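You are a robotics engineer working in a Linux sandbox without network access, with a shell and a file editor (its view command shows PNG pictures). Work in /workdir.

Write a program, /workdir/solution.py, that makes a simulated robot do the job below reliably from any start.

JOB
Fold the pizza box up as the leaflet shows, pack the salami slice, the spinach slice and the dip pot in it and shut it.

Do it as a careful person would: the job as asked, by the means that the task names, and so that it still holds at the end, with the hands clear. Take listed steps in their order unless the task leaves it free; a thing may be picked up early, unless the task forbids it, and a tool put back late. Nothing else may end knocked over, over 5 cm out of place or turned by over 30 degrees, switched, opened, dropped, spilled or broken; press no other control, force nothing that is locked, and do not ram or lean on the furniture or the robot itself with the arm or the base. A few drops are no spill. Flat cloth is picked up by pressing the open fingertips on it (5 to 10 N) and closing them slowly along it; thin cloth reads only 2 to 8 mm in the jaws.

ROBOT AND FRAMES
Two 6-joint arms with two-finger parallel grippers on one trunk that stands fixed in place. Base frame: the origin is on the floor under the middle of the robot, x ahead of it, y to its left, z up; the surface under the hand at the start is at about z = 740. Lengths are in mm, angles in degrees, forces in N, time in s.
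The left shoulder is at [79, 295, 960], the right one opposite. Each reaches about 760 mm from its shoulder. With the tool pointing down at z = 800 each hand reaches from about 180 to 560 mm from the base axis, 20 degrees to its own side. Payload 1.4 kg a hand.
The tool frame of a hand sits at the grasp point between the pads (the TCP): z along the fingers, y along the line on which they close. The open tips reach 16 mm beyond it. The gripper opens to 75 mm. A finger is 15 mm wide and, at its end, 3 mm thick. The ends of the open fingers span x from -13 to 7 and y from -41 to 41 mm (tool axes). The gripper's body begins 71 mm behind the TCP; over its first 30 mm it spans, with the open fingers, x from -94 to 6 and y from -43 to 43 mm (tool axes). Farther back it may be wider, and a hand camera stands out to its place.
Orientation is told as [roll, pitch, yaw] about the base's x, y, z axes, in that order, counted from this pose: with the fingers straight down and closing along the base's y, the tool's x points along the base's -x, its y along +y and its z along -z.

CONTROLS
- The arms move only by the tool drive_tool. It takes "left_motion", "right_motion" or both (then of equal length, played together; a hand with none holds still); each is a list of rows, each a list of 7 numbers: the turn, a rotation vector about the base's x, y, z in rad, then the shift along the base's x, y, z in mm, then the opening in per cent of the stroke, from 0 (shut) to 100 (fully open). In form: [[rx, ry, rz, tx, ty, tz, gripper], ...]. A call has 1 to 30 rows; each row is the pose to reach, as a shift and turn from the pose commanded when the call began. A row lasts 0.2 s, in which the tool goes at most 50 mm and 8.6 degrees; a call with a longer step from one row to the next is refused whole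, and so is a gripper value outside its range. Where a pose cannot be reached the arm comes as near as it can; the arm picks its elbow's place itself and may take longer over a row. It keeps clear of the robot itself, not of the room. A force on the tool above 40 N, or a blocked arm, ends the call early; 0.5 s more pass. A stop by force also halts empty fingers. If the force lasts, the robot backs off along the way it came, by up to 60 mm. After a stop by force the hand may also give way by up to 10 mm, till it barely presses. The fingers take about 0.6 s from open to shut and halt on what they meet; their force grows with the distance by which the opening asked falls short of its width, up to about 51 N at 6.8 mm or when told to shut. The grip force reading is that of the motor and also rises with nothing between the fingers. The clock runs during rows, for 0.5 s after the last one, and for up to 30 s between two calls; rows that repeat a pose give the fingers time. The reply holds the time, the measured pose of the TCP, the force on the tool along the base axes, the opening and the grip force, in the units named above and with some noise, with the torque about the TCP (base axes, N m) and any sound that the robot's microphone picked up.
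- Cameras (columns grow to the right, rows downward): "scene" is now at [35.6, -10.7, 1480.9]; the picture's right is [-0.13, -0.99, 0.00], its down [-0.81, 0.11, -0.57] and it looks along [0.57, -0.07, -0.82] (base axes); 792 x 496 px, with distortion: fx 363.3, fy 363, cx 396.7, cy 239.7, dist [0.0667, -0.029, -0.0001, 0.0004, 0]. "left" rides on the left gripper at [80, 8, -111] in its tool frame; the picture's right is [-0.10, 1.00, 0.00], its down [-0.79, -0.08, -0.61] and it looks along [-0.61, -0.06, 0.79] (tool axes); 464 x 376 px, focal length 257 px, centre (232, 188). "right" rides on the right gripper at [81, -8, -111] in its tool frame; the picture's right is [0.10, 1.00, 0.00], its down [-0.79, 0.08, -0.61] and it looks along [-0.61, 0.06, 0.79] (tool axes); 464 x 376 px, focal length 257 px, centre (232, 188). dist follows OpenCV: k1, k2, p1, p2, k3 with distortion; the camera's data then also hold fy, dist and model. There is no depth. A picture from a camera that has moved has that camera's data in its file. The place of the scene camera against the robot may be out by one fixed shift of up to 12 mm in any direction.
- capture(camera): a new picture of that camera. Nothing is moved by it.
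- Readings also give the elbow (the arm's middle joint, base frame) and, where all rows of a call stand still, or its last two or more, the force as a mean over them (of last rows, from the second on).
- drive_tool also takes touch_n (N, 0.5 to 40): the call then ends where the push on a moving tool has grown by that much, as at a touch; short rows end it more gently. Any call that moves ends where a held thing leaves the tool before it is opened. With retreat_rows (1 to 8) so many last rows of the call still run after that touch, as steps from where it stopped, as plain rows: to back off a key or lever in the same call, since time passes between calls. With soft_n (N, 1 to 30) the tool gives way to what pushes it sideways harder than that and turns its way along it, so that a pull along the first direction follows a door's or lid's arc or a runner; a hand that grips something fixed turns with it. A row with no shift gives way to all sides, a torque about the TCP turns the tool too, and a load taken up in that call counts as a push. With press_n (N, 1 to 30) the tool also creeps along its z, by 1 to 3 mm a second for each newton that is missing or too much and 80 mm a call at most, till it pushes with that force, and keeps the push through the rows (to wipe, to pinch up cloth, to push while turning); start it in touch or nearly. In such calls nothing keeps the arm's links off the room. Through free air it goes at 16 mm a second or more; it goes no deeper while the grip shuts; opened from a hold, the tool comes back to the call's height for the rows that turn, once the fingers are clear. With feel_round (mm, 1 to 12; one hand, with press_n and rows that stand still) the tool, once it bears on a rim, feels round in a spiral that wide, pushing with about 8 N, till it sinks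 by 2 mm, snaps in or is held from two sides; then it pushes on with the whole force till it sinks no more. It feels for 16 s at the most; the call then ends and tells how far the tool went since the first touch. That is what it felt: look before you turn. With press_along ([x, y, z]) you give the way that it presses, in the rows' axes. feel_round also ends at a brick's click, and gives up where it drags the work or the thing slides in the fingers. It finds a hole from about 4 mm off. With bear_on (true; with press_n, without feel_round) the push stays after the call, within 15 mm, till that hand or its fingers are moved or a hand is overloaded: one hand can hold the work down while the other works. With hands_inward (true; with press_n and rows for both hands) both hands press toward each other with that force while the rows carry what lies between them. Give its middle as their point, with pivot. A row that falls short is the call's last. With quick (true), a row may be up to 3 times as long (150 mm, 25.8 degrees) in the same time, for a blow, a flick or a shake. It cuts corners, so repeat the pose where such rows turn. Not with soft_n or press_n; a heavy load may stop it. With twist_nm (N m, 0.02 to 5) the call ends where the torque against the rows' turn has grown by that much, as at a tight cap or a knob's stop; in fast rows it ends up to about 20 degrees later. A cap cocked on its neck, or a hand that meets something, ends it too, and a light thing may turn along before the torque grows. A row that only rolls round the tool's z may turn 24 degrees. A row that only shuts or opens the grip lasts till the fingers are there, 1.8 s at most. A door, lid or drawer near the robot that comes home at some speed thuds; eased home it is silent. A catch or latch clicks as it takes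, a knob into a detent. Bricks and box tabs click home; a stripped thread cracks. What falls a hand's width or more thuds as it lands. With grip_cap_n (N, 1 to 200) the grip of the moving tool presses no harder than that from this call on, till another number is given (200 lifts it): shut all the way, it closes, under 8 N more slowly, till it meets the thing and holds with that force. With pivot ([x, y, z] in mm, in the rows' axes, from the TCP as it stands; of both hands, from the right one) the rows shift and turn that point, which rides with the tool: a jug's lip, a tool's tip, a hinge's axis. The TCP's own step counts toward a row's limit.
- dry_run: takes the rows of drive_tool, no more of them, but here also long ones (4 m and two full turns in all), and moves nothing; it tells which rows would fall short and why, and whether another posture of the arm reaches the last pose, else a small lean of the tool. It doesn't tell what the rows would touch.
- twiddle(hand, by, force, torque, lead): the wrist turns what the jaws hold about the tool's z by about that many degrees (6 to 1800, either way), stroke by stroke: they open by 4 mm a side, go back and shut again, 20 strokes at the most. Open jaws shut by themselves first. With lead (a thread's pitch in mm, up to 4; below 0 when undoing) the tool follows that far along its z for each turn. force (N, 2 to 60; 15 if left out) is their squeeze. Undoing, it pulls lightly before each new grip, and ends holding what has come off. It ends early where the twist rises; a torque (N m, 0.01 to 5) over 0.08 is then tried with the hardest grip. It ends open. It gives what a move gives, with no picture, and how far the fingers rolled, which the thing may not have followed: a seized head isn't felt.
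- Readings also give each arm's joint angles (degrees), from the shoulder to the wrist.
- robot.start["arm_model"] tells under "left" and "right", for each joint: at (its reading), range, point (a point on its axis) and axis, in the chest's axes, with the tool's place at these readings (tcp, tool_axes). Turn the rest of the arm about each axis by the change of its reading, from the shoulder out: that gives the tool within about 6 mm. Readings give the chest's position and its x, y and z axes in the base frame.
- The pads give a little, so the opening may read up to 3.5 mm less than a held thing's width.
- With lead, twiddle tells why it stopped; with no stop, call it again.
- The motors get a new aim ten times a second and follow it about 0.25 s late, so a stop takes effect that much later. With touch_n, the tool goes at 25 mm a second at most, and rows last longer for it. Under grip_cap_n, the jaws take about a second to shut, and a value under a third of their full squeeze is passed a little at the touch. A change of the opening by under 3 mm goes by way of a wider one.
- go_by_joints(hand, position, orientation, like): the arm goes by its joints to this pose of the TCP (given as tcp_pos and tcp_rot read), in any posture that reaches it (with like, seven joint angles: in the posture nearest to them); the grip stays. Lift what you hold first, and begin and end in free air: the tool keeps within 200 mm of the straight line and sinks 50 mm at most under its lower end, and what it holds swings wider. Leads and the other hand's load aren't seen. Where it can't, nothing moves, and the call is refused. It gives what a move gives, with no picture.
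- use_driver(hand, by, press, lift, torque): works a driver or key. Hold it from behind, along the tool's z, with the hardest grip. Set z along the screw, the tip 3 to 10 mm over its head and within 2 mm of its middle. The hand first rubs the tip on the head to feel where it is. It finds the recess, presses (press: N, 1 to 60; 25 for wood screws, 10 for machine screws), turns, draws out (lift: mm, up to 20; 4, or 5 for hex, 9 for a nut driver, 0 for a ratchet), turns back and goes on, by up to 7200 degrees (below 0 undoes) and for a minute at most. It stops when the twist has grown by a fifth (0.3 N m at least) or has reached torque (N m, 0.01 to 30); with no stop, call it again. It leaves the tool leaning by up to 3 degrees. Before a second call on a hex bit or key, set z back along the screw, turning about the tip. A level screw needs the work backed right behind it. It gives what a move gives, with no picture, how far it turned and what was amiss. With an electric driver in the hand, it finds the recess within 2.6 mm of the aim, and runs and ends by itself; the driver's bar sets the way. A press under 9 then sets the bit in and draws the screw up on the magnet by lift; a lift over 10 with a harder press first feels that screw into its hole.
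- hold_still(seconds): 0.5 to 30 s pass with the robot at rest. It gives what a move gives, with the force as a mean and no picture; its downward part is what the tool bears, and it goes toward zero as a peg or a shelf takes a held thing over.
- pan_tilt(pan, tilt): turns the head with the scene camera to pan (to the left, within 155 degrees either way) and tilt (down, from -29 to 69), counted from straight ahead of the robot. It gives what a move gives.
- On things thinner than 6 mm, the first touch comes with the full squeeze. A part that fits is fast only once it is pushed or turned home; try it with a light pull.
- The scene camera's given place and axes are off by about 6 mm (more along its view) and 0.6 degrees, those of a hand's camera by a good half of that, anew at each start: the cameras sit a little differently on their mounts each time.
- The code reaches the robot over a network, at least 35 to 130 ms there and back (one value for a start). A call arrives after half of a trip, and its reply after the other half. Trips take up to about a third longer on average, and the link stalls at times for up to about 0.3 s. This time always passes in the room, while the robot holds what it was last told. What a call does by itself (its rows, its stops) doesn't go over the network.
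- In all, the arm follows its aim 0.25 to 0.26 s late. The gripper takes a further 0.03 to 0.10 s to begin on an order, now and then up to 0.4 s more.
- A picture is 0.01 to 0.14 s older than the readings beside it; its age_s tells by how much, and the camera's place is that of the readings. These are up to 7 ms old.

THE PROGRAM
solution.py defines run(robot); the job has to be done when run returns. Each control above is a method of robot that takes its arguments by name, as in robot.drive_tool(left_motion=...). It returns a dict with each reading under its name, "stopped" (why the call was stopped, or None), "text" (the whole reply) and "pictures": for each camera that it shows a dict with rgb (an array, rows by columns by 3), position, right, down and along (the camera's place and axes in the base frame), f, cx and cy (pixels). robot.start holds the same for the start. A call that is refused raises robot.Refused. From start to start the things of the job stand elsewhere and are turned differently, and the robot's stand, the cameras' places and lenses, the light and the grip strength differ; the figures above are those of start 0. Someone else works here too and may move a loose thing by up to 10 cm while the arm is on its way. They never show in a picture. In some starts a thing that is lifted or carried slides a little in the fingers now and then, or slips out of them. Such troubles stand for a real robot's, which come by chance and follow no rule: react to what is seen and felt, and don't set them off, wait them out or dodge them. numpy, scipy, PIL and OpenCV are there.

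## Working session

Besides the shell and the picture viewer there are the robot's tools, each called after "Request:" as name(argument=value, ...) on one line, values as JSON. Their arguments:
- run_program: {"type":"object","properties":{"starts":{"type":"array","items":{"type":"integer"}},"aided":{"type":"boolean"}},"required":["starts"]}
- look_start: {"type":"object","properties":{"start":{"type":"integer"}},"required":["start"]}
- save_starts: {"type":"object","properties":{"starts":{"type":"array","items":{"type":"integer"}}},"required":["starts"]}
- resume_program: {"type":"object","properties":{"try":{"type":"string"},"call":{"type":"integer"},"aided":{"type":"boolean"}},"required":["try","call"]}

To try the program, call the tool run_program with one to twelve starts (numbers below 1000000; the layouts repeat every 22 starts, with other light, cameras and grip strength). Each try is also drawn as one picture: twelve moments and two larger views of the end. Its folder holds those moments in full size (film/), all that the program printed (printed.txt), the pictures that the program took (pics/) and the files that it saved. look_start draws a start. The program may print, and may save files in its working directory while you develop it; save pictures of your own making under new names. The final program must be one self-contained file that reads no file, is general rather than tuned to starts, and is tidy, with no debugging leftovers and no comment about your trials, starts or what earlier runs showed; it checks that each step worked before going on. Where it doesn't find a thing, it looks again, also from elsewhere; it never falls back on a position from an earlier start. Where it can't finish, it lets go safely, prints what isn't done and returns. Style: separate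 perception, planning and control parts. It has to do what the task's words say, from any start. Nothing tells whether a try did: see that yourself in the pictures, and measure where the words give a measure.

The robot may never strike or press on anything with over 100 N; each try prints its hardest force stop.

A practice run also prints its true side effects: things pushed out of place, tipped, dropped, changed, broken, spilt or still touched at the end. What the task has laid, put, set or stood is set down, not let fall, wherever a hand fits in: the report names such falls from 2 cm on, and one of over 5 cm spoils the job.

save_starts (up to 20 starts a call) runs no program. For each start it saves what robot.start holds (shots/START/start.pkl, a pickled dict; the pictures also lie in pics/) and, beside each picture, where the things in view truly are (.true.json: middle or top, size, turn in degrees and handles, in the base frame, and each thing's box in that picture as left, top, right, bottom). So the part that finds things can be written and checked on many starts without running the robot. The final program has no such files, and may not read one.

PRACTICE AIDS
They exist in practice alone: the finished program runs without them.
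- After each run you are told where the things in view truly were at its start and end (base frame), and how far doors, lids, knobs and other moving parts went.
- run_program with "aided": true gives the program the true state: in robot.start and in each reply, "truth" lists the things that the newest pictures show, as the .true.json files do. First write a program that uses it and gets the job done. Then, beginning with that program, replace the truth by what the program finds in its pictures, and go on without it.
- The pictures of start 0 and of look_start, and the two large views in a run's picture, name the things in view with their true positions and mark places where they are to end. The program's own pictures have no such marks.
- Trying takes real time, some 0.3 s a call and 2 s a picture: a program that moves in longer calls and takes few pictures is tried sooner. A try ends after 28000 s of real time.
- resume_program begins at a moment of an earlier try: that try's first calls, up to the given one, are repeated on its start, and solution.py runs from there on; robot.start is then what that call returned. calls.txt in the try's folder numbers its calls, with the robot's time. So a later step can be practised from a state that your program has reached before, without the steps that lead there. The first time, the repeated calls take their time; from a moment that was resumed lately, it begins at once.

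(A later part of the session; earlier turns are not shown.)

Request:
run_program(starts=[21], aided=true)

```text
start 21: the program ran to its end; ended at 9 s after 8 calls; force stops 0; side effects: none; picture: runs/003_start21/film.png
truly, at the start (base frame, mm): pizza box middle [349.0, 197.0, 741.0], turned 59.0 degrees; salami slice middle [548.0, 4.0, 760.0], turned -121.0 degrees; pizza box inside top [347.0, 198.0, 743.0], turned 59.0 degrees; spinach slice middle [623.0, -46.0, 760.0], turned -127.0 degrees; dip pot middle [699.0, -91.0, 762.0], turned -114.0 degrees; pizza box back wall middle [244.0, 259.0, 741.0], turned to -0.0 degrees (shut 90.0, open 0.0); pizza box right side middle [408.0, 297.0, 741.0], turned to 0.0 degrees (shut 90.0, open 0.0); pizza box left side middle [289.0, 97.0, 741.0], turned to 0.0 degrees (shut 90.0, open 0.0); pizza box right back ear middle [304.0, 358.0, 741.0], turned to 0.0 degrees (shut 90.0, open 0.0); pizza box front wall middle [453.0, 135.0, 741.0], turned to -0.0 degrees (shut 90.0, open 0.0); pizza box left back ear middle [186.0, 159.0, 741.0], turned to 0.0 degrees (shut 90.0, open 0.0); pizza box wall top middle [477.0, 121.0, 741.0], turned to -0.0 degrees (shut 90.0, open 0.0); pizza box right front ear middle [513.0, 234.0, 741.0], turned to -0.0 degrees (shut 90.0, open 0.0); pizza box left front ear middle [395.0, 35.0, 741.0], turned to -0.0 degrees (shut 90.0, open 0.0); pizza box lid middle [145.0, 318.0, 741.0], turned to 0.0 degrees (shut 90.0, open 0.0); pizza box inner wall middle [501.0, 107.0, 741.0], turned to 0.0 degrees (shut 90.0, open 0.0)
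truly, at the end (base frame, mm): pizza box middle [349.0, 197.0, 741.0], turned 59.0 degrees; salami slice middle [548.0, 4.0, 760.0], turned -121.0 degrees; pizza box inside top [347.0, 198.0, 743.0], turned 59.0 degrees; spinach slice middle [623.0, -46.0, 760.0], turned -127.0 degrees; dip pot middle [699.0, -91.0, 762.0], turned -114.0 degrees; pizza box right lid wing middle [196.0, 411.0, 741.0], turned to 0.0 degrees (shut 90.0, open 0.0); pizza box lid middle [145.0, 318.0, 741.0], turned to 0.0 degrees (shut 90.0, open 0.0); pizza box right back ear middle [304.0, 358.0, 741.0], turned to 0.0 degrees (shut 90.0, open 0.0)
truly, parts that move: pizza box back wall turns from 90 (shut) to 0 (open) degrees: -0 at the start, -0 to -0 on the way, -0 at the end; pizza box right side turns from 90 (shut) to 0 (open) degrees: 0 at the start, 0 to 0 on the way, 0 at the end; pizza box left side turns from 90 (shut) to 0 (open) degrees: 0 at the start, 0 to 0 on the way, 0 at the end; pizza box right back ear turns from 90 (shut) to 0 (open) degrees: 0 at the start, 0 to 0 on the way, 0 at the end; pizza box front wall turns from 90 (shut) to 0 (open) degrees: -0 at the start, -0 to -0 on the way, -0 at the end; pizza box left back ear turns from 90 (shut) to 0 (open) degrees: 0 at the start, 0 to 0 on the way, 0 at the end; pizza box wall top turns from 90 (shut) to 0 (open) degrees: -0 at the start, -0 to -0 on the way, -0 at the end; pizza box right front ear turns from 90 (shut) to 0 (open) degrees: -0 at the start, -0 to -0 on the way, -0 at the end
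0], 'moves': 'turns', 'axis': [0.86, -0.51, 0.0], 'pivot': [395.0, 276.0, 741.0], 'now': 0.0, 'shut_open': [90.0, 0.0]}, {'name': 'pizza box front wall', 'centre': [453.0, 135.0, 741.0], 'moves': 'turns', 'axis': [-0.51, -0.86, 0.0], 'pivot': [432.0, 148.0, 741.0], 'now': -0.0, 'shut_open': [90.0, 0.0]}, {'name': 'pizza box wall top', 'centre': [477.0, 121.0, 741.0], 'moves': 'turns', 'axis': [-0.51, -0.86, 0.0], 'pivot': [474.0, 122.0, 741.0], 'now': -0.0, 'shut_open': [90.0, 0.0]}, {'name': 'pizza box left side', 'centre': [289.0, 97.0, 741.0], 'moves': 'turns', 'axis': [-0.86, 0.51, 0.0], 'pivot': [302.0, 118.0, 741.0], 'now': 0.0, 'shut_open': [90.0, 0.0]}, {'name': 'pizza box right front ear', 'centre': [513.0, 234.0, 741.0], 'handles': [[531.0, 219.0, 741.0]], 'moves': 'turns', 'axis': [-0.51, -0.86, 0.0], 'pivot': [489.0, 250.0, 741.0], 'now': -0.0, 'shut_open': [90.0, 0.0]}, {'name': 'pizza box back wall', 'centre': [244.0, 259.0, 741.0], 'moves': 'turns', 'axis': [0.51, 0.86, 0.0], 'pivot': [266.0, 246.0, 741.0], 'now': -0.0, 'shut_open': [90.0, 0.0]}, {'name': 'pizza box inner wall', 'centre': [501.0, 107.0, 741.0], 'handles': [[514.0, 98.0, 741.0]], 'moves': 'turns', 'axis': [-0.51, -0.86, 0.0], 'pivot': [480.0, 119.0, 741.0], 'now': 0.0, 'shut_open': [90.0, 0.0]}, {'name': 'pizza box left front ear', 'centre': [395.0, 35.0, 741.0], 'handles': [[419.0, 31.0, 741.0]], 'moves': 'turns', 'axis': [-0.51, -0.86, 0.0], 'pivot': [369.0, 49.0, 741.0], 'now': -0.0, 'shut_open': [90.0, 0.0]}, {'name': 'pizza box right back ear', 'centre': [304.0, 358.0, 741.0], 'handles': [[284.0, 365.0, 741.0]], 'moves': 'turns', 'axis': [0.51, 0.86, 0.0], 'pivot': [328.0, 345.0, 741.0], 'now': 0.0, 'shut_open': [90.0, 0.0]}, {'name': 'pizza box left back ear', 'centre': [186.0, 159.0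, 741.0], 'handles': [[173.0, 178.0, 741.0]], 'moves': 'turns', 'axis': [0.51, 0.86, 0.0], 'pivot': [209.0, 144.0, 741.0], 'now': 0.0, 'shut_open': [90.0, 0.0]}, {'name': 'pizza box lid', 'centre': [145.0, 318.0, 741.0], 'moves': 'turns', 'axis': [0.51, 0.86, 0.0], 'pivot': [224.0, 271.0, 741.0], 'now': 0.0, 'shut_open': [90.0, 0.0]}]
left [ 460.  380. 1000.] [0, -15, 45] -> [444.0, 387.7, 1011.4] [0.0, -23.9, 44.5] None [] 2.37
left [ 100.  600. 1050.] [0, 0, 80] -> [82.9, 611.0, 1062.8] [-0.2, -10.0, 80.2] None [] 2.69
left hand would fall short: row 1, 2 (row 1: joint 4 at its end (1 is at the shoulder); short by 100.0 mm and 0.0 degrees; no clear posture reaches the last pose from here)
```

```bash
cd /workdir; ls -R runs/003_start21; cut -c1-500 runs/003_start21/printed.txt | head -60; cat runs/003_start21/calls.txt | cut -c1-200
```

```text
runs/003_start21:
calls.txt
film
film.png
pics
printed.txt
solution.py

runs/003_start21/film:
00_0s.png
01_0s.png
02_5s.png
03_5s.png
04_5s.png
05_5s.png
06_8s.png
07_8s.png
08_8s.png
09_8s.png
10_9s.png
11_9s.png

runs/003_start21/pics:
000_left.json
000_left.png
000_right.json
000_right.png
000_scene.json
000_scene.png
003_left.json
003_left.png
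006_left.json
006_left.png
008_scene.json
008_scene.png
/workdir/runs/003_start21 ['Refused', 'start']
right [ 300. -400. 1000.] [0, 0, 0] -> [300.4, -400.9, 999.6] [-0.1, -0.2, 0.0] None [] 1.13
clock: 1.0
left_tcp_pos: [328.9, 219.3, 951.6]
left_tcp_rot: [-0.8, -0.5, 0.1]
left_wrist_force: [-0.2, 0.3, -0.1]
left_ft_torque: [-0.02, -0.01, -0.02]
left_finger_gap: 75.0
left_gripper_force: 0.1
left_joint angles: [14.1, 10.8, 0.0, 99.1, 69.4, 89.4, 14.2]
left_elbow: [127.2, 283.0, 1219.1]
right_tcp_pos: [300.4, -400.9, 999.6]
right_tcp_rot: [-0.1, -0.2, 0.0]
right_wrist_force: [-2.4, 0.2, -2.7]
right_ft_torque: [0.0, -0.05, 0.05]
right_finger_gap: 75.0
right_gripper_force: 0.1
right_joint angles: [-19.5, 6.3, 0.0, 93.4, 80.0, 90.0, -19.4]
right_elbow: [106.1, -316.1, 1221.8]
right joints allow a turn about the tool's z of: [140.0, -100.0]
chest position: [0.1, -0.0, 960.0]
chest axes: [[1.0, 0.0, 0.0], [0.0, 1.0, 0.0], [0.0, 0.0, 1.0]]
dict_keys(['stopped', 'text', 'clock', 'left_tcp_pos', 'left_tcp_rot', 'left_wrist_force', 'left_ft_torque', 'left_finger_gap', 'left_gripper_force', 'left_joint angles', 'left_elbow', 'right_tcp_pos', 'right_tcp_rot', 'right_wrist_force', 'right_ft_torque', 'right_finger_gap', 'right_gripper_force', 'right_joint angles', 'right_elbow', "right joints allow a turn about the tool's z of", 'chest position', 'chest axes', 'truth', 'pictures'])
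[{'name': 'pizza box', 'centre': [349.0, 197.0, 741.0], 'size': [183.0, 193.0, 3.0], 'yaw': 59.0, 'tilt': 0, 'foot_top_z': [740.0, 743.0]}, {'name': 'salami slice', 'centre': [548.0, 4.0, 760.0], 'size': [112.0, 50.0, 20.0], 'yaw': -121.0, 'tilt': 0, 'foot_top_z': [750.0, 770.0]}, {'name': 'pizza box inside', 'top': [347.0, 198.0, 743.0], 'size': [156.0, 156.0], 'yaw': 59.0}, {'name': 'spinach slice', 'centre': [623.0, -46.0, 760.0], 'size': [112.0, 50.0, 20.0], 'yaw': -127.0, 'tilt': 0, 'foot_t
left [380. 190. 900.] [0, 30, 0] -> [373.1, 197.7, 908.9] [-0.7, 17.8, 0.0] None [] 1.36
taken
[{'name': 'pizza box', 'centre': [349.0, 197.0, 741.0], 'size': [183.0, 193.0, 3.0], 'yaw': 59.0, 'tilt': 0, 'foot_top_z': [740.0, 743.0]}, {'name': 'salami slice', 'centre': [548.0, 4.0, 760.0], 'size': [112.0, 50.0, 20.0], 'yaw': -121.0, 'tilt': 0, 'foot_top_z': [750.0, 770.0]}, {'name': 'pizza box inside', 'top': [347.0, 198.0, 743.0], 'size': [156.0, 156.0], 'yaw': 59.0}, {'name': 'spinach slice', 'centre': [623.0, -46.0, 760.0], 'size': [112.0, 50.0, 20.0], 'yaw': -127.0, 'tilt': 0, 'foot_t
left [ 460.  380. 1000.] [0, -15, 45] -> [444.0, 387.7, 1011.4] [0.0, -23.9, 44.5] None [] 2.37
left [ 100.  600. 1050.] [0, 0, 80] -> [82.9, 611.0, 1062.8] [-0.2, -10.0, 80.2] None [] 2.69
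left hand would fall short: row 1, 2 (row 1: joint 4 at its end (1 is at the shoulder); short by 100.0 mm and 0.0 degrees; no clear posture reaches the last pose from here)
1 1.0 s drive_tool
2 2.5 s drive_tool
3 2.6 s capture
4 5.0 s drive_tool
5 5.1 s capture
6 8.4 s drive_tool
7 8.5 s capture
8 8.6 s dry_run
```

View /workdir/runs/003_start21/film.png

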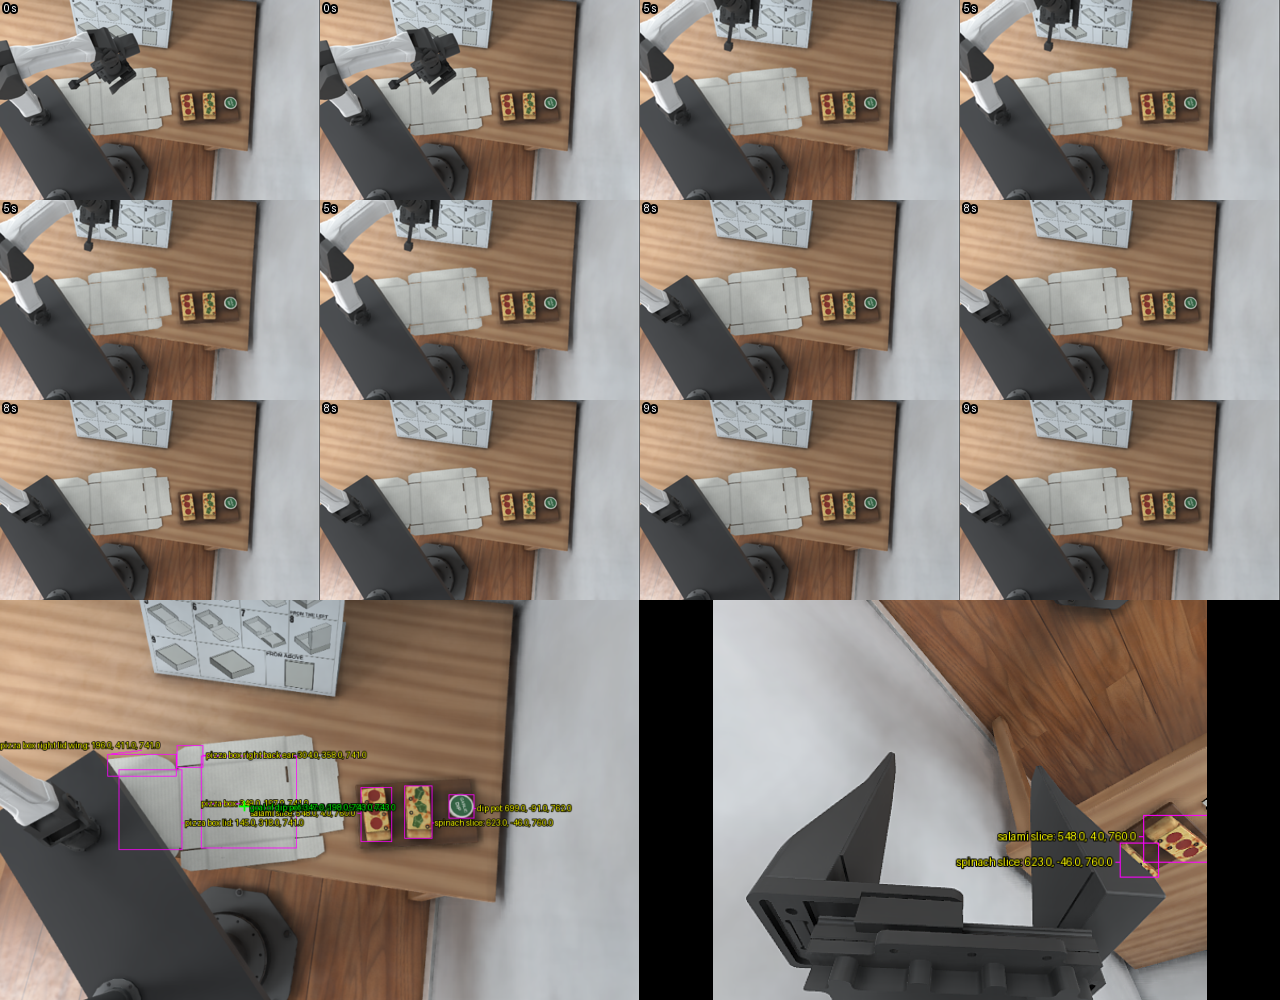

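```bash
cd /workdir; cat > dev/mont.py <<'E'
import sys
from PIL import Image, ImageDraw
def mont(files,cols,scale,out='/tmp/a.png',crop=None):
    ims=[Image.open(f).convert('RGB') for f in files]
    if crop: ims=[i.crop(crop) if i.width>700 else i for i in ims]
    ims=[i.resize((int(i.width*scale),int(i.height*scale)),Image.LANCZOS) for i in ims]
    rows=[list(zip(ims,files))[k:k+cols] for k in range(0,len(ims),cols)]
    W=max(sum(i.width for i,_ in r) for r in rows);H=sum(max(i.height for i,_ in r) for r in rows)
    M=Image.new('RGB',(W,H));y=0
    for r in rows:
        x=0
        for i,f in r:
            ImageDraw.Draw(i).text((3,3),f.split('/')[-1][:-4],fill='red');M.paste(i,(x,y));x+=i.width
        y+=max(i.height for i,_ in r)
    M.save(out);print(M.size)
if __name__=='__main__':
    a=sys.argv[1:];crop=None
    if a[0].startswith('c'): crop=tuple(map(int,a.pop(0)[1:].split(',')))
    mont(a[2:],int(a[0]),float(a[1]),crop=crop)
E
python3 dev/mont.py 2 1.7 runs/003_start21/pics/003_left.png runs/003_start21/pics/006_left.png
```

```text
(1576, 639)
```

View /tmp/a.png

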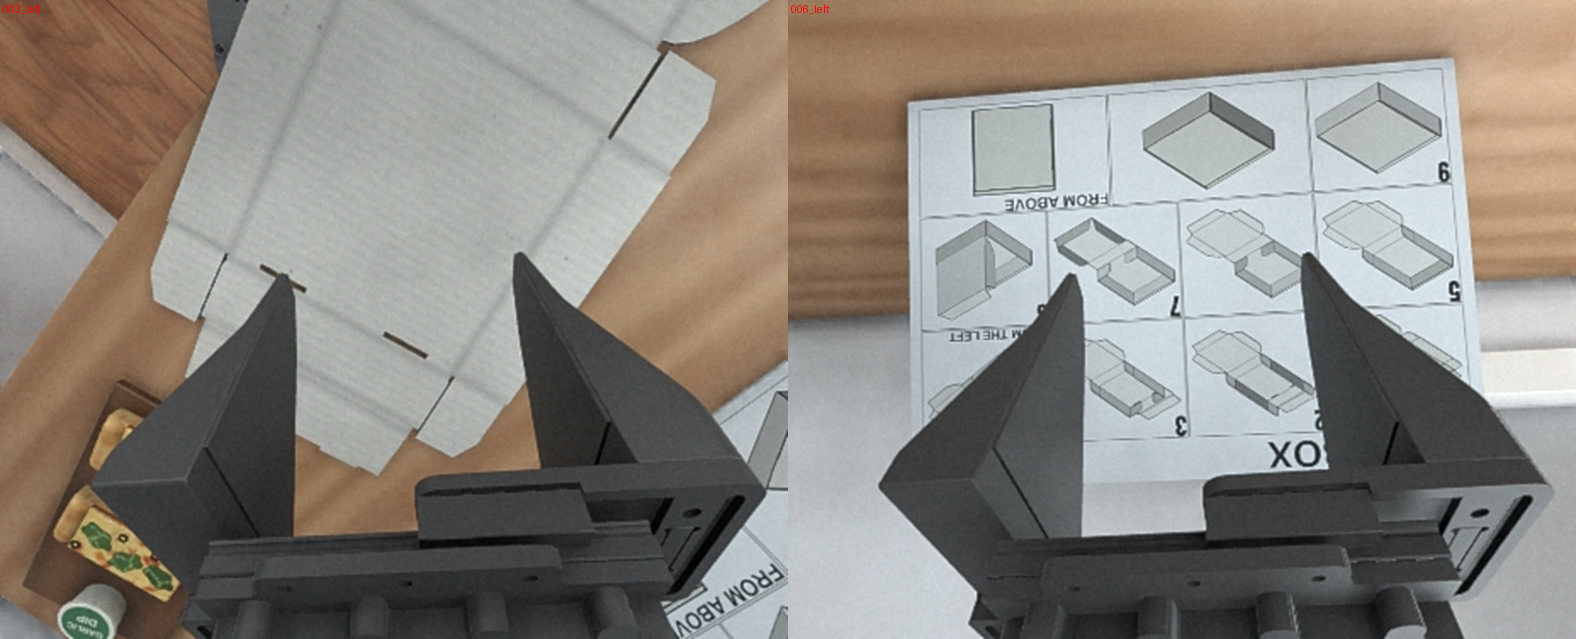

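```bash
cd /workdir; cat > dev/util.py <<'E'
import json,pickle,numpy as np,cv2
from PIL import Image
def loadpic(f):
    f=f.replace('.png','').replace('.json','')
    c=json.load(open(f+'.json'));c['rgb']=np.array(Image.open(f+'.png').convert('RGB'));return c
def proj(c,P):
    R=np.array([c['right'],c['down'],c['along']]);q=(np.asarray(P,float)-c['position'])@R.T
    x,y=q[...,0]/q[...,2],q[...,1]/q[...,2]
    if c.get('dist') is not None:
        k1,k2,p1,p2,k3=c['dist'];r=x*x+y*y;g=1+k1*r+k2*r*r+k3*r**3
        x,y=x*g+2*p1*x*y+p2*(r+2*x*x),y*g+p1*(r+2*y*y)+2*p2*x*y
    return np.stack([c['f']*x+c['cx'],c.get('fy',c['f'])*y+c['cy']],-1)
def truth(i):
    T={}
    for c in ['scene','left','right']:
        for t in json.load(open(f'/workdir/shots/{i}/pics/000_{c}.true.json'))['things']: T[t['name']]=t
    return T
def rect(c,ctr,yaw,u,v,z=743,s=2.):
    U,V=np.meshgrid(np.arange(u[0],u[1],1/s),np.arange(v[0],v[1],1/s),indexing='ij')
    a=np.radians(yaw);P=np.stack([ctr[0]+U*np.cos(a)-V*np.sin(a),ctr[1]+U*np.sin(a)+V*np.cos(a),0*U+z],-1)
    m=proj(c,P).astype(np.float32)
    return cv2.remap(c['rgb'],m[...,0],m[...,1],cv2.INTER_CUBIC)
E
cd dev; python3 -c "
from util import *
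out=[]
for i,f in [(16,'../shots/16/pics/000_scene'),(21,'../runs/003_start21/pics/008_scene')]:
    b=truth(i)['pizza box'];c=loadpic(f);print({k:v for k,v in c.items() if k!='rgb'})
    im=rect(c,b['centre'],b['yaw'],(-160,160),(-240,400),s=2).copy()
    for v in range(-200,400,50): cv2.line(im,((v+240)*2,0),((v+240)*2,10),(255,0,0));cv2.putText(im,str(v),((v+240)*2,22),0,.4,(255,0,0))
    for u in range(-150,160,50): cv2.line(im,(0,(u+160)*2),(10,(u+160)*2),(255,0,0));cv2.putText(im,str(u),(12,(u+160)*2),0,.4,(255,0,0))
    out.append(im)
Image.fromarray(np.vstack(out)).save('/tmp/a.png')
print(set(pickle.load(open(f'../shots/{i}/start.pkl','rb'))['pictures']['scene'].get('model') for i in range(22)))
for i in range(0,22,4):
    c=pickle.load(open(f'../shots/{i}/start.pkl','rb'))['pictures']['left'];print({k:v for k,v in c.items() if k in('f','cx','cy','dist')},c['rgb'].shape)
"
```

```text
{'position': [329.2, 723.6, 1514.6], 'right': [-0.9858, -0.168, 0.0], 'down': [-0.1157, 0.679, -0.725], 'along': [0.1218, -0.7147, -0.6888], 'f': 525.5, 'cx': 396.7, 'cy': 239.7, 'fy': 525.2, 'dist': [0.0667, -0.029, -0.0001, 0.0004, 0], 'model': 'radial', 'age_s': 0.021}
{'position': [321.0, -107.1, 1838.0], 'right': [0.8012, -0.5984, 0.0], 'down': [-0.5783, -0.7743, -0.2568], 'along': [0.1537, 0.2058, -0.9665], 'f': 636.5, 'cx': 396.7, 'cy': 239.7, 'fy': 636.1, 'dist': [0.0667, -0.029, -0.0001, 0.0004, 0], 'model': 'radial', 'age_s': 0.073}
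{'radial'}
{'f': 257.3, 'cx': 232.0, 'cy': 188.0} (376, 464, 3)
{'f': 257.3, 'cx': 232.0, 'cy': 188.0} (376, 464, 3)
{'f': 257.3, 'cx': 232.0, 'cy': 188.0} (376, 464, 3)
{'f': 257.3, 'cx': 232.0, 'cy': 188.0} (376, 464, 3)
{'f': 257.3, 'cx': 232.0, 'cy': 188.0} (376, 464, 3)
{'f': 257.3, 'cx': 232.0, 'cy': 188.0} (376, 464, 3)
```

View /tmp/a.png

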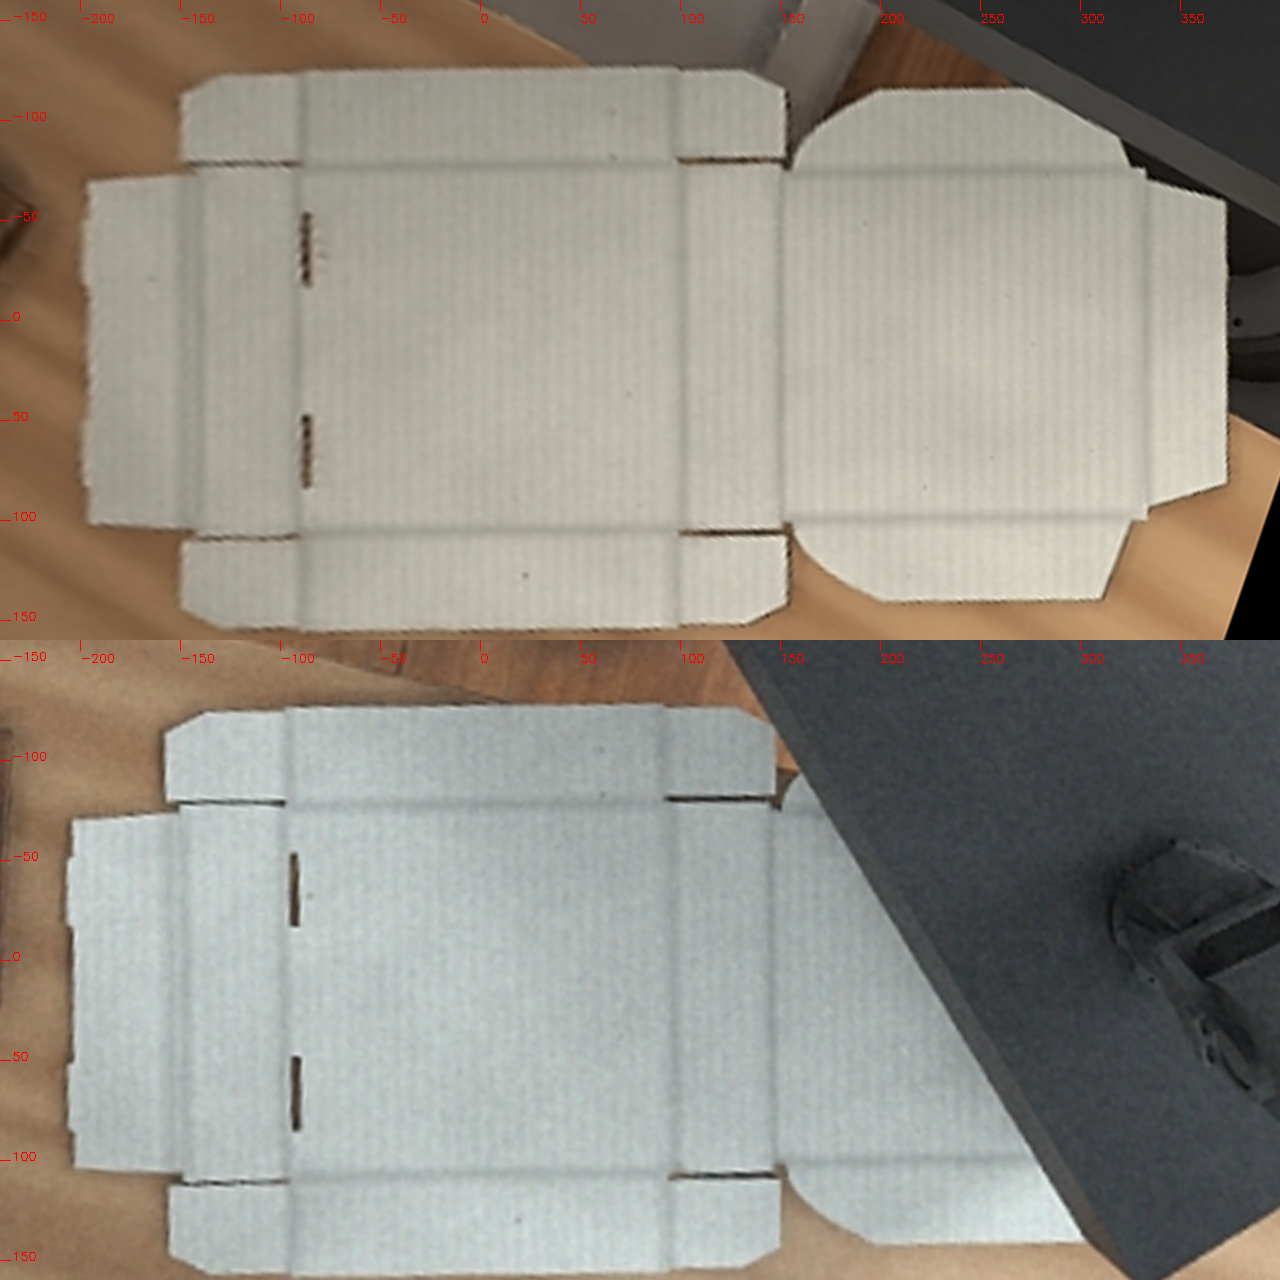

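```bash
cd /workdir; cat > dev/k0.py <<'E'
import numpy as np, cv2, pickle, time
from scipy.spatial.transform import Rotation as Ro
HANDS=('left','right')
SIDE={'left':1.,'right':-1.}
R0=np.diag([-1.,1,-1])
def Rt(rpy): return Ro.from_euler('xyz',rpy,degrees=True).as_matrix()@R0
def rpy(R): return Ro.from_matrix(R@R0).as_euler('xyz',degrees=True)
def rot(axis,deg):
    axis=np.asarray(axis,float);return cv2.Rodrigues(axis/np.linalg.norm(axis)*np.radians(deg))[0]
def unit(v):
    v=np.asarray(v,float);return v/np.linalg.norm(v)
def frame(z,x):
    z=unit(z);x=np.asarray(x,float);x=unit(x-z*(x@z));return np.column_stack([x,np.cross(z,x),z])
LO=np.array([-148,-88,2,-88,2,-118.]);HI=np.array([173,118,175,88,178,118.])
L1,L2,BEND,L3,L4,CRANK=264.,252.24,13.76,74.1,166.3,43.9
def fk(h,q,full=False):
    s=SIDE[h];R=rot([0,0,1],-s*q[0]);p=np.array([60,300*s,960.]);P=[p];A=[np.array([0,0,-s])]
    p=p+R[:,0]*20;P.append(p);A+=[R[:,1]]*3
    R=R@rot([0,1,0],q[1]);p=p+R[:,2]*L1;P.append(p)
    R=R@rot([0,1,0],q[2]);p=p+R@np.array([-60,0,245.]);P.append(p)
    R=R@rot([0,1,0],q[3]);p=p+R[:,2]*L3;P.append(p);A.append(-s*R[:,0])
    R=R@rot([1,0,0],-s*(q[4]-90));P.append(p);A.append(-s*R[:,2])
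    R=R@rot([0,0,1],-s*q[5]);p=p+R@np.array([CRANK,0,L4])
    return (p,R,np.array(P),np.array(A)) if full else (p,R)
def ik(h,p,R):
    s=SIDE[h];w=np.asarray(p)-R@np.array([CRANK,0,L4])-[60,300*s,960]
    az=np.degrees(np.arctan2(w[1],w[0]));M=rot([0,0,1],-az)@R
    z=M[:,2];ph=np.degrees(np.arctan2(z[0],z[2]))%360
    q5=90+s*np.degrees(np.arcsin(z[1]))
    N=(rot([0,1,0],ph)@rot([1,0,0],-s*(q5-90))).T@M
    q6=-s*np.degrees(np.arctan2(N[1,0],N[0,0]))
    r=np.hypot(w[0],w[1])-20-L3*np.sin(np.radians(ph));hh=w[2]-L3*np.cos(np.radians(ph))
    c=(r*r+hh*hh-L1**2-L2**2)/(2*L1*L2)
    if abs(c)>1: return None
    e=np.arccos(c);q2=np.degrees(np.arctan2(r,hh)-np.arctan2(L2*np.sin(e),L1+L2*np.cos(e)));q3=np.degrees(e)+BEND
    return np.array([-s*az,q2,q3,ph-q2-q3,q5,q6])
def margin(h,p,R):
    q=ik(h,p,R)
    return -99 if q is None else min(np.min(q-LO),np.min(HI-q),q[2]-BEND-8)
class Bot:
    def __init__(s,robot):
        s.r=robot;s.o=robot.start;s.log=[];s.f=open('log.txt','w')
        s.cmd={h:s.pose(h) for h in HANDS};s.g={h:min(100,s.o[h+'_finger_gap']/.75) for h in HANDS}
        s.g={h:(0 if g<2 else g) for h,g in s.g.items()}
        s.n=0;s.T={};s.note(s.o,0)
    def say(s,*a): print(*a,file=s.f,flush=True)
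    def pose(s,h): return np.array(s.o[h+'_tcp_pos']),Rt(s.o[h+'_tcp_rot'])
    def note(s,o,k=1):
        s.n+=k
        if 'left_tcp_pos' in o: s.o=o
        for t in o.get('truth') or []: s.T[t['name'].replace('pizza box ','')]=t
        s.log.append(dict(n=s.n,o={k:v for k,v in o.items() if k!='text'},cmd=dict(s.cmd),last=None if s.o is o else {k:v for k,v in s.o.items() if k not in('text','pictures')}))
    def save(s): pickle.dump(s.log,open('log.pkl','wb'))
    def cap(s,c):
        o=s.r.capture(camera=c);s.note(o);return o['pictures'][c]
    def rows(s,h,way,v,w):
        p0,r0=s.cmd[h];g0=s.g[h];out=[]
        for p,R,*g in way:
            p=np.array(p0 if p is None else p,float);R=r0 if R is None else R;g=g[0] if g else g0
            rv=Ro.from_matrix(R@r0.T).as_rotvec()
            n=int(max(np.linalg.norm(p-p0)/v,np.degrees(np.linalg.norm(rv))/w)-1e-6)+1
            for k in range(1,n+1): out.append((p0+(p-p0)*k/n,Ro.from_rotvec(rv*k/n).as_matrix()@r0,g0+(g-g0)*k/n))
            p0,r0,g0=p,R,g
        return out
    def go(s,v=35,w=7,chunk=30,**kw):
        rows={h:s.rows(h,kw.pop(h),v,w) for h in HANDS if h in kw}
        n=max(map(len,rows.values()))
        for h,r in rows.items():
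            r+=[r[-1]]*(n-len(r))
            m=min(margin(h,p,R) for p,R,g in r)
            if m<0: s.say('UNREACHABLE',h,m,[np.round(ik(h,p,R)) if ik(h,p,R) is not None else None for p,R,g in r if margin(h,p,R)<0][:2])
        for k in range(0,n,chunk):
            a={}
            for h,r in rows.items():
                p0,r0=s.cmd[h];c=r[k:k+chunk]
                a[h+'_motion']=[[*map(float,Ro.from_matrix(R@r0.T).as_rotvec()),*map(float,p-p0),float(np.clip(g,0,100))] for p,R,g in c]
                s.cmd[h]=c[-1][:2];s.g[h]=c[-1][2]
            o=s.r.drive_tool(**a,**kw);s.note(o)
            for h in rows: s.tell(h)
            if o['stopped']:
                s.say('STOP',o['stopped'])
                for h in rows: s.cmd[h]=s.pose(h)
                break
        return o
    def joint(s,h,p,R):
        q=ik(h,p,R);o=s.r.go_by_joints(hand=h,position=list(map(float,p)),orientation=list(map(float,rpy(R))),like=list(map(float,np.insert(q,2,0))))
        s.cmd[h]=(np.array(p,float),R);s.note(o);s.tell(h);return o
    def tell(s,h):
        o=s.o;p,R=s.pose(h);f=lambda v,d=1:np.round(v,d).tolist()
        ex=[l for l in o['text'].split('\n') if not l.startswith(('left_','right_','clock','chest','head','left joints','right joints'))]
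        ang=' '.join(f"{''.join(w[0] for w in k.split())}={t['now']:.0f}" for k,t in s.T.items() if abs(t.get('now',0))>.6)
        b=s.T.get('pizza box',{})
        s.say(s.n,h[0],'p',f(p,0),'e',f(p-s.cmd[h][0]),f(np.degrees(Ro.from_matrix(R@s.cmd[h][1].T).as_rotvec())),'F',f(o[h+'_wrist_force'],0),'g',o[h+'_finger_gap'],'|',b.get('centre'),b.get('yaw'),b.get('tilt'),ang,*ex)
def run(robot):
    b=Bot(robot)
    try: main(b)
    finally: b.save()
E
cd dev; python3 -c "
from k0 import *
for i in [0,3,7]:
  d=pickle.load(open(f'../shots/{i}/start.pkl','rb'))
  for h in HANDS:
    q=np.delete(d['arm_model'][h]['at'],2);p,R=fk(h,q);print(np.round(p-d[h+'_tcp_pos'],1),np.round(rpy(R)-d[h+'_tcp_rot'],2),np.round(ik(h,p,R)-q,2))
for h in HANDS:
  q=np.array([20,30,80,40,60,50.]);print(ik(h,*fk(h,q)))
  m=d['arm_model'][h];p=np.array(m['tcp']);R=np.array(m['tool_axes']).T;q7=np.insert(q,2,0)
  for j in [6,5,4,3,1,0]:
    M=rot(m['axis'][j],q7[j]-m['at'][j]);p=M@(p-m['point'][j])+m['point'][j];R=M@R
  print(p+[0,0,960]-fk(h,q)[0],np.abs(R-fk(h,q)[1]).max())
"
cat > e1.py <<'E'
def main(b):
    # gripper seen by the other hand
    b.go(left=[([400,40,1000],Rt([0,-20,0]),100)],right=[([400,-330,1050],Rt([0,-20,0]))])
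    Rr=frame([0.2,1,-.45],[0,0,1])
    for x in ([0,0,1],[0,0,-1],[1,0,0],[-1,0,0]):
        b.say(x,margin('right',[420,-110,1020],frame([0.3,1,-.3],x)))
    b.joint('right',[440,-90,1030],frame([0.4,1,-.1],[-1,0,0]) )
    b.cap('right')
    b.go(left=[([400,60,1000],Rt([0,-20,0])@rot([0,0,1],-90),0)]);b.cap('right');b.cap('left')
    b.go(left=[([400,60,1000],Rt([0,-20,0])@rot([0,0,1],-90),60)]);b.cap('right');b.cap('left')
    b.go(left=[([400,40,1000],Rt([0,-20,0]),0)]);b.cap('right')
    b.joint('right',[300,-350,950],Rt([0,0,0]))
    c=np.array(b.T['pizza box']['centre']);rng=np.random.default_rng(1)
    for h in HANDS:
        b.go(**{h:[(None,None,100)]})
        k=0
        while k<16:
            d=c-[60,300*SIDE[h],0];az=np.degrees(np.arctan2(d[1],d[0]))
            R=rot([0,0,1],az)@rot([0,1,0],rng.uniform(-50,25))@rot([1,0,0],rng.uniform(-30,30))@rot([0,0,1],rng.uniform(-100,100))@R0
            look=R@unit([-.3,0,.95]);p=c+[*rng.uniform(-30,30,2),0]-look*rng.uniform(200,290)-R@[80,0,-111]
            if p[2]<800 or (p+R@[80,0,-111])[2]<880 or margin(h,p,R)<4 or min(margin(h,a,r) for a,r,g in b.rows(h,[(p,R)],35,7))<2 or (p+R@[80,0,-111])[0]<230 or (p+R@[-44,0,-240])[0]<230: continue
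            b.go(**{h:[(p,R)]});b.cap(h);k+=1
        b.joint(h,[250,450*SIDE[h],1000],Rt([0,-10,30*SIDE[h]]))
    b.cap('scene')
E
cat k0.py e1.py > ../solution.py
```

```text
[ 0.1 -0.1 -0.2] [ 0.04 -0.03 -0.01] [ 0. -0. -0.  0.  0. -0.]
[ 0.2  0.  -0.1] [ 0.01 -0.03  0.01] [-0. -0. -0.  0.  0.  0.]
[ 0.   0.  -0.1] [ 0.04  0.02 -0.05] [ 0. -0. -0.  0.  0.  0.]
[ 0.1 -0.1  0. ] [-0.01  0.06 -0.04] [-0. -0. -0.  0.  0.  0.]
[ 0.3  0.1 -0.1] [-0.01 -0.03  0.03] [ 0. -0. -0.  0.  0. -0.]
[ 0.1  0.  -0.2] [ 0.02 -0.03  0.05] [ 0. -0. -0.  0.  0.  0.]
[20.         29.99999173 79.99922665 40.00078162 60.         50.        ]
[-0.15077369 -0.01179856  0.10453869] 0.00013124879382573826
[20.         29.99999173 79.99922665 40.00078162 60.         50.        ]
[-0.18178778  0.07660479  0.19561973] 0.00011165014238556648
```

Request:
run_program(starts=[2], aided=true)

```text
start 2: the program ran to its end; ended at 103 s after 81 calls; force stops 0; side effects: none; picture: runs/004_start2/film.png
truly, at the start (base frame, mm): pizza box middle [393.0, 113.0, 741.0], turned 47.0 degrees; salami slice middle [577.0, -106.0, 760.0], turned -117.0 degrees; pizza box inside top [391.0, 114.0, 743.0], turned 47.0 degrees; spinach slice middle [655.0, -151.0, 760.0], turned -123.0 degrees; dip pot middle [734.0, -191.0, 762.0], turned -110.0 degrees; pizza box left front ear middle [402.0, -56.0, 741.0], turned to -0.0 degrees (shut 90.0, open 0.0); pizza box left back ear middle [225.0, 111.0, 741.0], turned to 0.0 degrees (shut 90.0, open 0.0); pizza box left side middle [313.0, 28.0, 741.0], turned to 0.0 degrees (shut 90.0, open 0.0); pizza box back wall middle [304.0, 196.0, 741.0], turned to -0.0 degrees (shut 90.0, open 0.0); pizza box left lid wing middle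 [144.0, 200.0, 741.0], turned to 0.0 degrees (shut 90.0, open 0.0); pizza box inner wall middle [521.0, -8.0, 741.0], turned to 0.0 degrees (shut 90.0, open 0.0); pizza box wall top middle [501.0, 10.0, 741.0], turned to -0.0 degrees (shut 90.0, open 0.0); pizza box front wall middle [481.0, 30.0, 741.0], turned to -0.0 degrees (shut 90.0, open 0.0); pizza box lid middle [220.0, 275.0, 741.0], turned to 0.0 degrees (shut 90.0, open 0.0); pizza box right back ear middle [384.0, 280.0, 741.0], turned to 0.0 degrees (shut 90.0, open 0.0); pizza box right side middle [472.0, 197.0, 741.0], turned to 0.0 degrees (shut 90.0, open 0.0)
truly, at the end (base frame, mm): pizza box middle [393.0, 113.0, 741.0], turned 47.0 degrees; salami slice middle [577.0, -106.0, 760.0], turned -117.0 degrees; pizza box inside top [391.0, 114.0, 743.0], turned 47.0 degrees; spinach slice middle [655.0, -151.0, 760.0], turned -123.0 degrees; dip pot middle [734.0, -191.0, 762.0], turned -110.0 degrees; pizza box right lid wing middle [290.0, 355.0, 741.0], turned to 0.0 degrees (shut 90.0, open 0.0); pizza box lid flap middle [138.0, 351.0, 741.0], turned to 0.0 degrees (shut 90.0, open 0.0); pizza box lid middle [220.0, 275.0, 741.0], turned to 0.0 degrees (shut 90.0, open 0.0); pizza box right back ear middle [384.0, 280.0, 741.0], turned to 0.0 degrees (shut 90.0, open 0.0); pizza box back wall middle [304.0, 196.0, 741.0], turned to -0.0 degrees (shut 90.0, open 0.0); pizza box left lid wing middle [144.0, 200.0, 741.0], turned to 0.0 degrees (shut 90.0, open 0.0); pizza box leaflet middle [605.0, 340.0, 873.0], turned -40.0 degrees; pizza box right side middle [472.0, 197.0, 741.0], turned to 0.0 degrees (shut 90.0, open 0.0); pizza box left back ear middle [225.0, 111.0, 741.0], turned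 to 0.0 degrees (shut 90.0, open 0.0)
truly, parts that move: pizza box left front ear turns from 90 (shut) to 0 (open) degrees: -0 at the start, -0 to -0 on the way, -0 at the end; pizza box left back ear turns from 90 (shut) to 0 (open) degrees: 0 at the start, 0 to 0 on the way, 0 at the end; pizza box left side turns from 90 (shut) to 0 (open) degrees: 0 at the start, 0 to 0 on the way, 0 at the end; pizza box back wall turns from 90 (shut) to 0 (open) degrees: -0 at the start, -0 to -0 on the way, -0 at the end; pizza box left lid wing turns from 90 (shut) to 0 (open) degrees: 0 at the start, 0 to 0 on the way, 0 at the end; pizza box inner wall turns from 90 (shut) to 0 (open) degrees: 0 at the start, 0 to 0 on the way, 0 at the end; pizza box wall top turns from 90 (shut) to 0 (open) degrees: -0 at the start, -0 to -0 on the way, -0 at the end; pizza box front wall turns from 90 (shut) to 0 (open) degrees: -0 at the start, -0 to -0 on the way, -0 at the end
```

```bash
cd /workdir; cut -c1-110 runs/004_start2/log.txt | head -24; python3 dev/mont.py 3 1.15 $(ls runs/004_start2/pics/*.png | sed -n 4,9p)
```

```text
1 l p [399.0, 39.0, 1001.0] e [-1.0, -1.2, 0.6] [-0.2, 0.2, 0.0] F [2.0, -0.0, 0.0] g 75.1 | [393.0, 113.0, 74
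1 r p [400.0, -331.0, 1050.0] e [0.3, -1.0, -0.4] [0.0, 0.4, -0.1] F [-3.0, 1.0, -4.0] g 75.1 | [393.0, 113.0,
[0, 0, 1] -26.76541540437455
[0, 0, -1] 27.738378874901336
[1, 0, 0] -5.3840810371819
[-1, 0, 0] 24.01188028816533
2 r p [441.0, -90.0, 1033.0] e [0.9, -0.2, 2.7] [-0.0, -0.4, -0.2] F [-4.0, -0.0, -1.0] g 75.1 | [393.0, 113.0
UNREACHABLE left -5.058621920956213 [array([ 35.,  11.,  91.,  61., 101., 123.])]
4 l p [400.0, 60.0, 999.0] e [0.2, -0.5, -1.0] [1.9, 0.1, -4.9] F [0.0, -0.0, -1.0] g 0.0 | [393.0, 113.0, 741
UNREACHABLE left -5.058621920956213 [array([ 35.,  11.,  91.,  61., 101., 123.])]
7 l p [400.0, 60.0, 1000.0] e [-0.2, -0.5, -0.4] [1.8, 0.2, -4.7] F [0.0, 1.0, -0.0] g 44.4 | [393.0, 113.0, 7
10 l p [401.0, 40.0, 1002.0] e [0.6, 0.3, 1.5] [1.4, -0.1, -4.4] F [3.0, -2.0, 1.0] g 0.0 | [393.0, 113.0, 741
12 r p [298.0, -349.0, 949.0] e [-2.3, 0.7, -0.6] [0.2, 0.7, 0.2] F [1.0, -0.0, -2.0] g 75.1 | [393.0, 113.0, 
13 l p [401.0, 40.0, 1001.0] e [0.6, 0.0, 1.0] [1.5, 0.0, -4.6] F [0.0, 1.0, 0.0] g 75.1 | [393.0, 113.0, 741.
14 l p [377.0, 57.0, 842.0] e [1.5, -0.9, 2.3] [1.8, 1.5, -4.1] F [-1.0, 4.0, 1.0] g 75.1 | [393.0, 113.0, 741
16 l p [399.0, 124.0, 863.0] e [0.4, -0.3, 0.4] [-0.9, 0.3, -5.1] F [1.0, 0.0, 1.0] g 75.1 | [393.0, 113.0, 74
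18 l p [338.0, 76.0, 840.0] e [2.1, 0.1, -0.9] [2.6, 0.7, -3.9] F [1.0, -2.0, -0.0] g 75.1 | [393.0, 113.0, 74
20 l p [411.0, 191.0, 884.0] e [0.6, 2.8, 0.5] [-0.1, -2.1, -4.7] F [-2.0, 0.0, -0.0] g 75.1 | [393.0, 113.0, 
22 l p [400.0, 151.0, 880.0] e [1.4, -0.3, -0.5] [-0.4, -1.2, -4.8] F [3.0, -0.0, -1.0] g 75.1 | [393.0, 113.0
24 l p [390.0, 214.0, 830.0] e [0.0, -0.5, 2.0] [1.4, -3.2, -3.6] F [1.0, 1.0, 2.0] g 75.1 | [393.0, 113.0, 74
26 l p [405.0, 199.0, 824.0] e [0.7, -0.2, 1.3] [0.6, -3.4, -3.6] F [1.0, 1.0, 2.0] g 75.1 | [393.0, 113.0, 74
28 l p [359.0, 112.0, 843.0] e [0.0, -1.4, 0.3] [2.9, -0.6, -4.4] F [4.0, -1.0, -1.0] g 75.1 | [393.0, 113.0, 
30 l p [389.0, 86.0, 831.0] e [-0.7, 0.0, 1.9] [0.0, 2.2, -4.2] F [-5.0, 5.0, -0.0] g 75.1 | [393.0, 113.0, 74
32 l p [422.0, 141.0, 831.0] e [0.1, -1.4, 1.5] [-1.9, -1.7, -4.6] F [1.0, 1.0, 0.0] g 75.1 | [393.0, 113.0, 7
(1599, 864)
```

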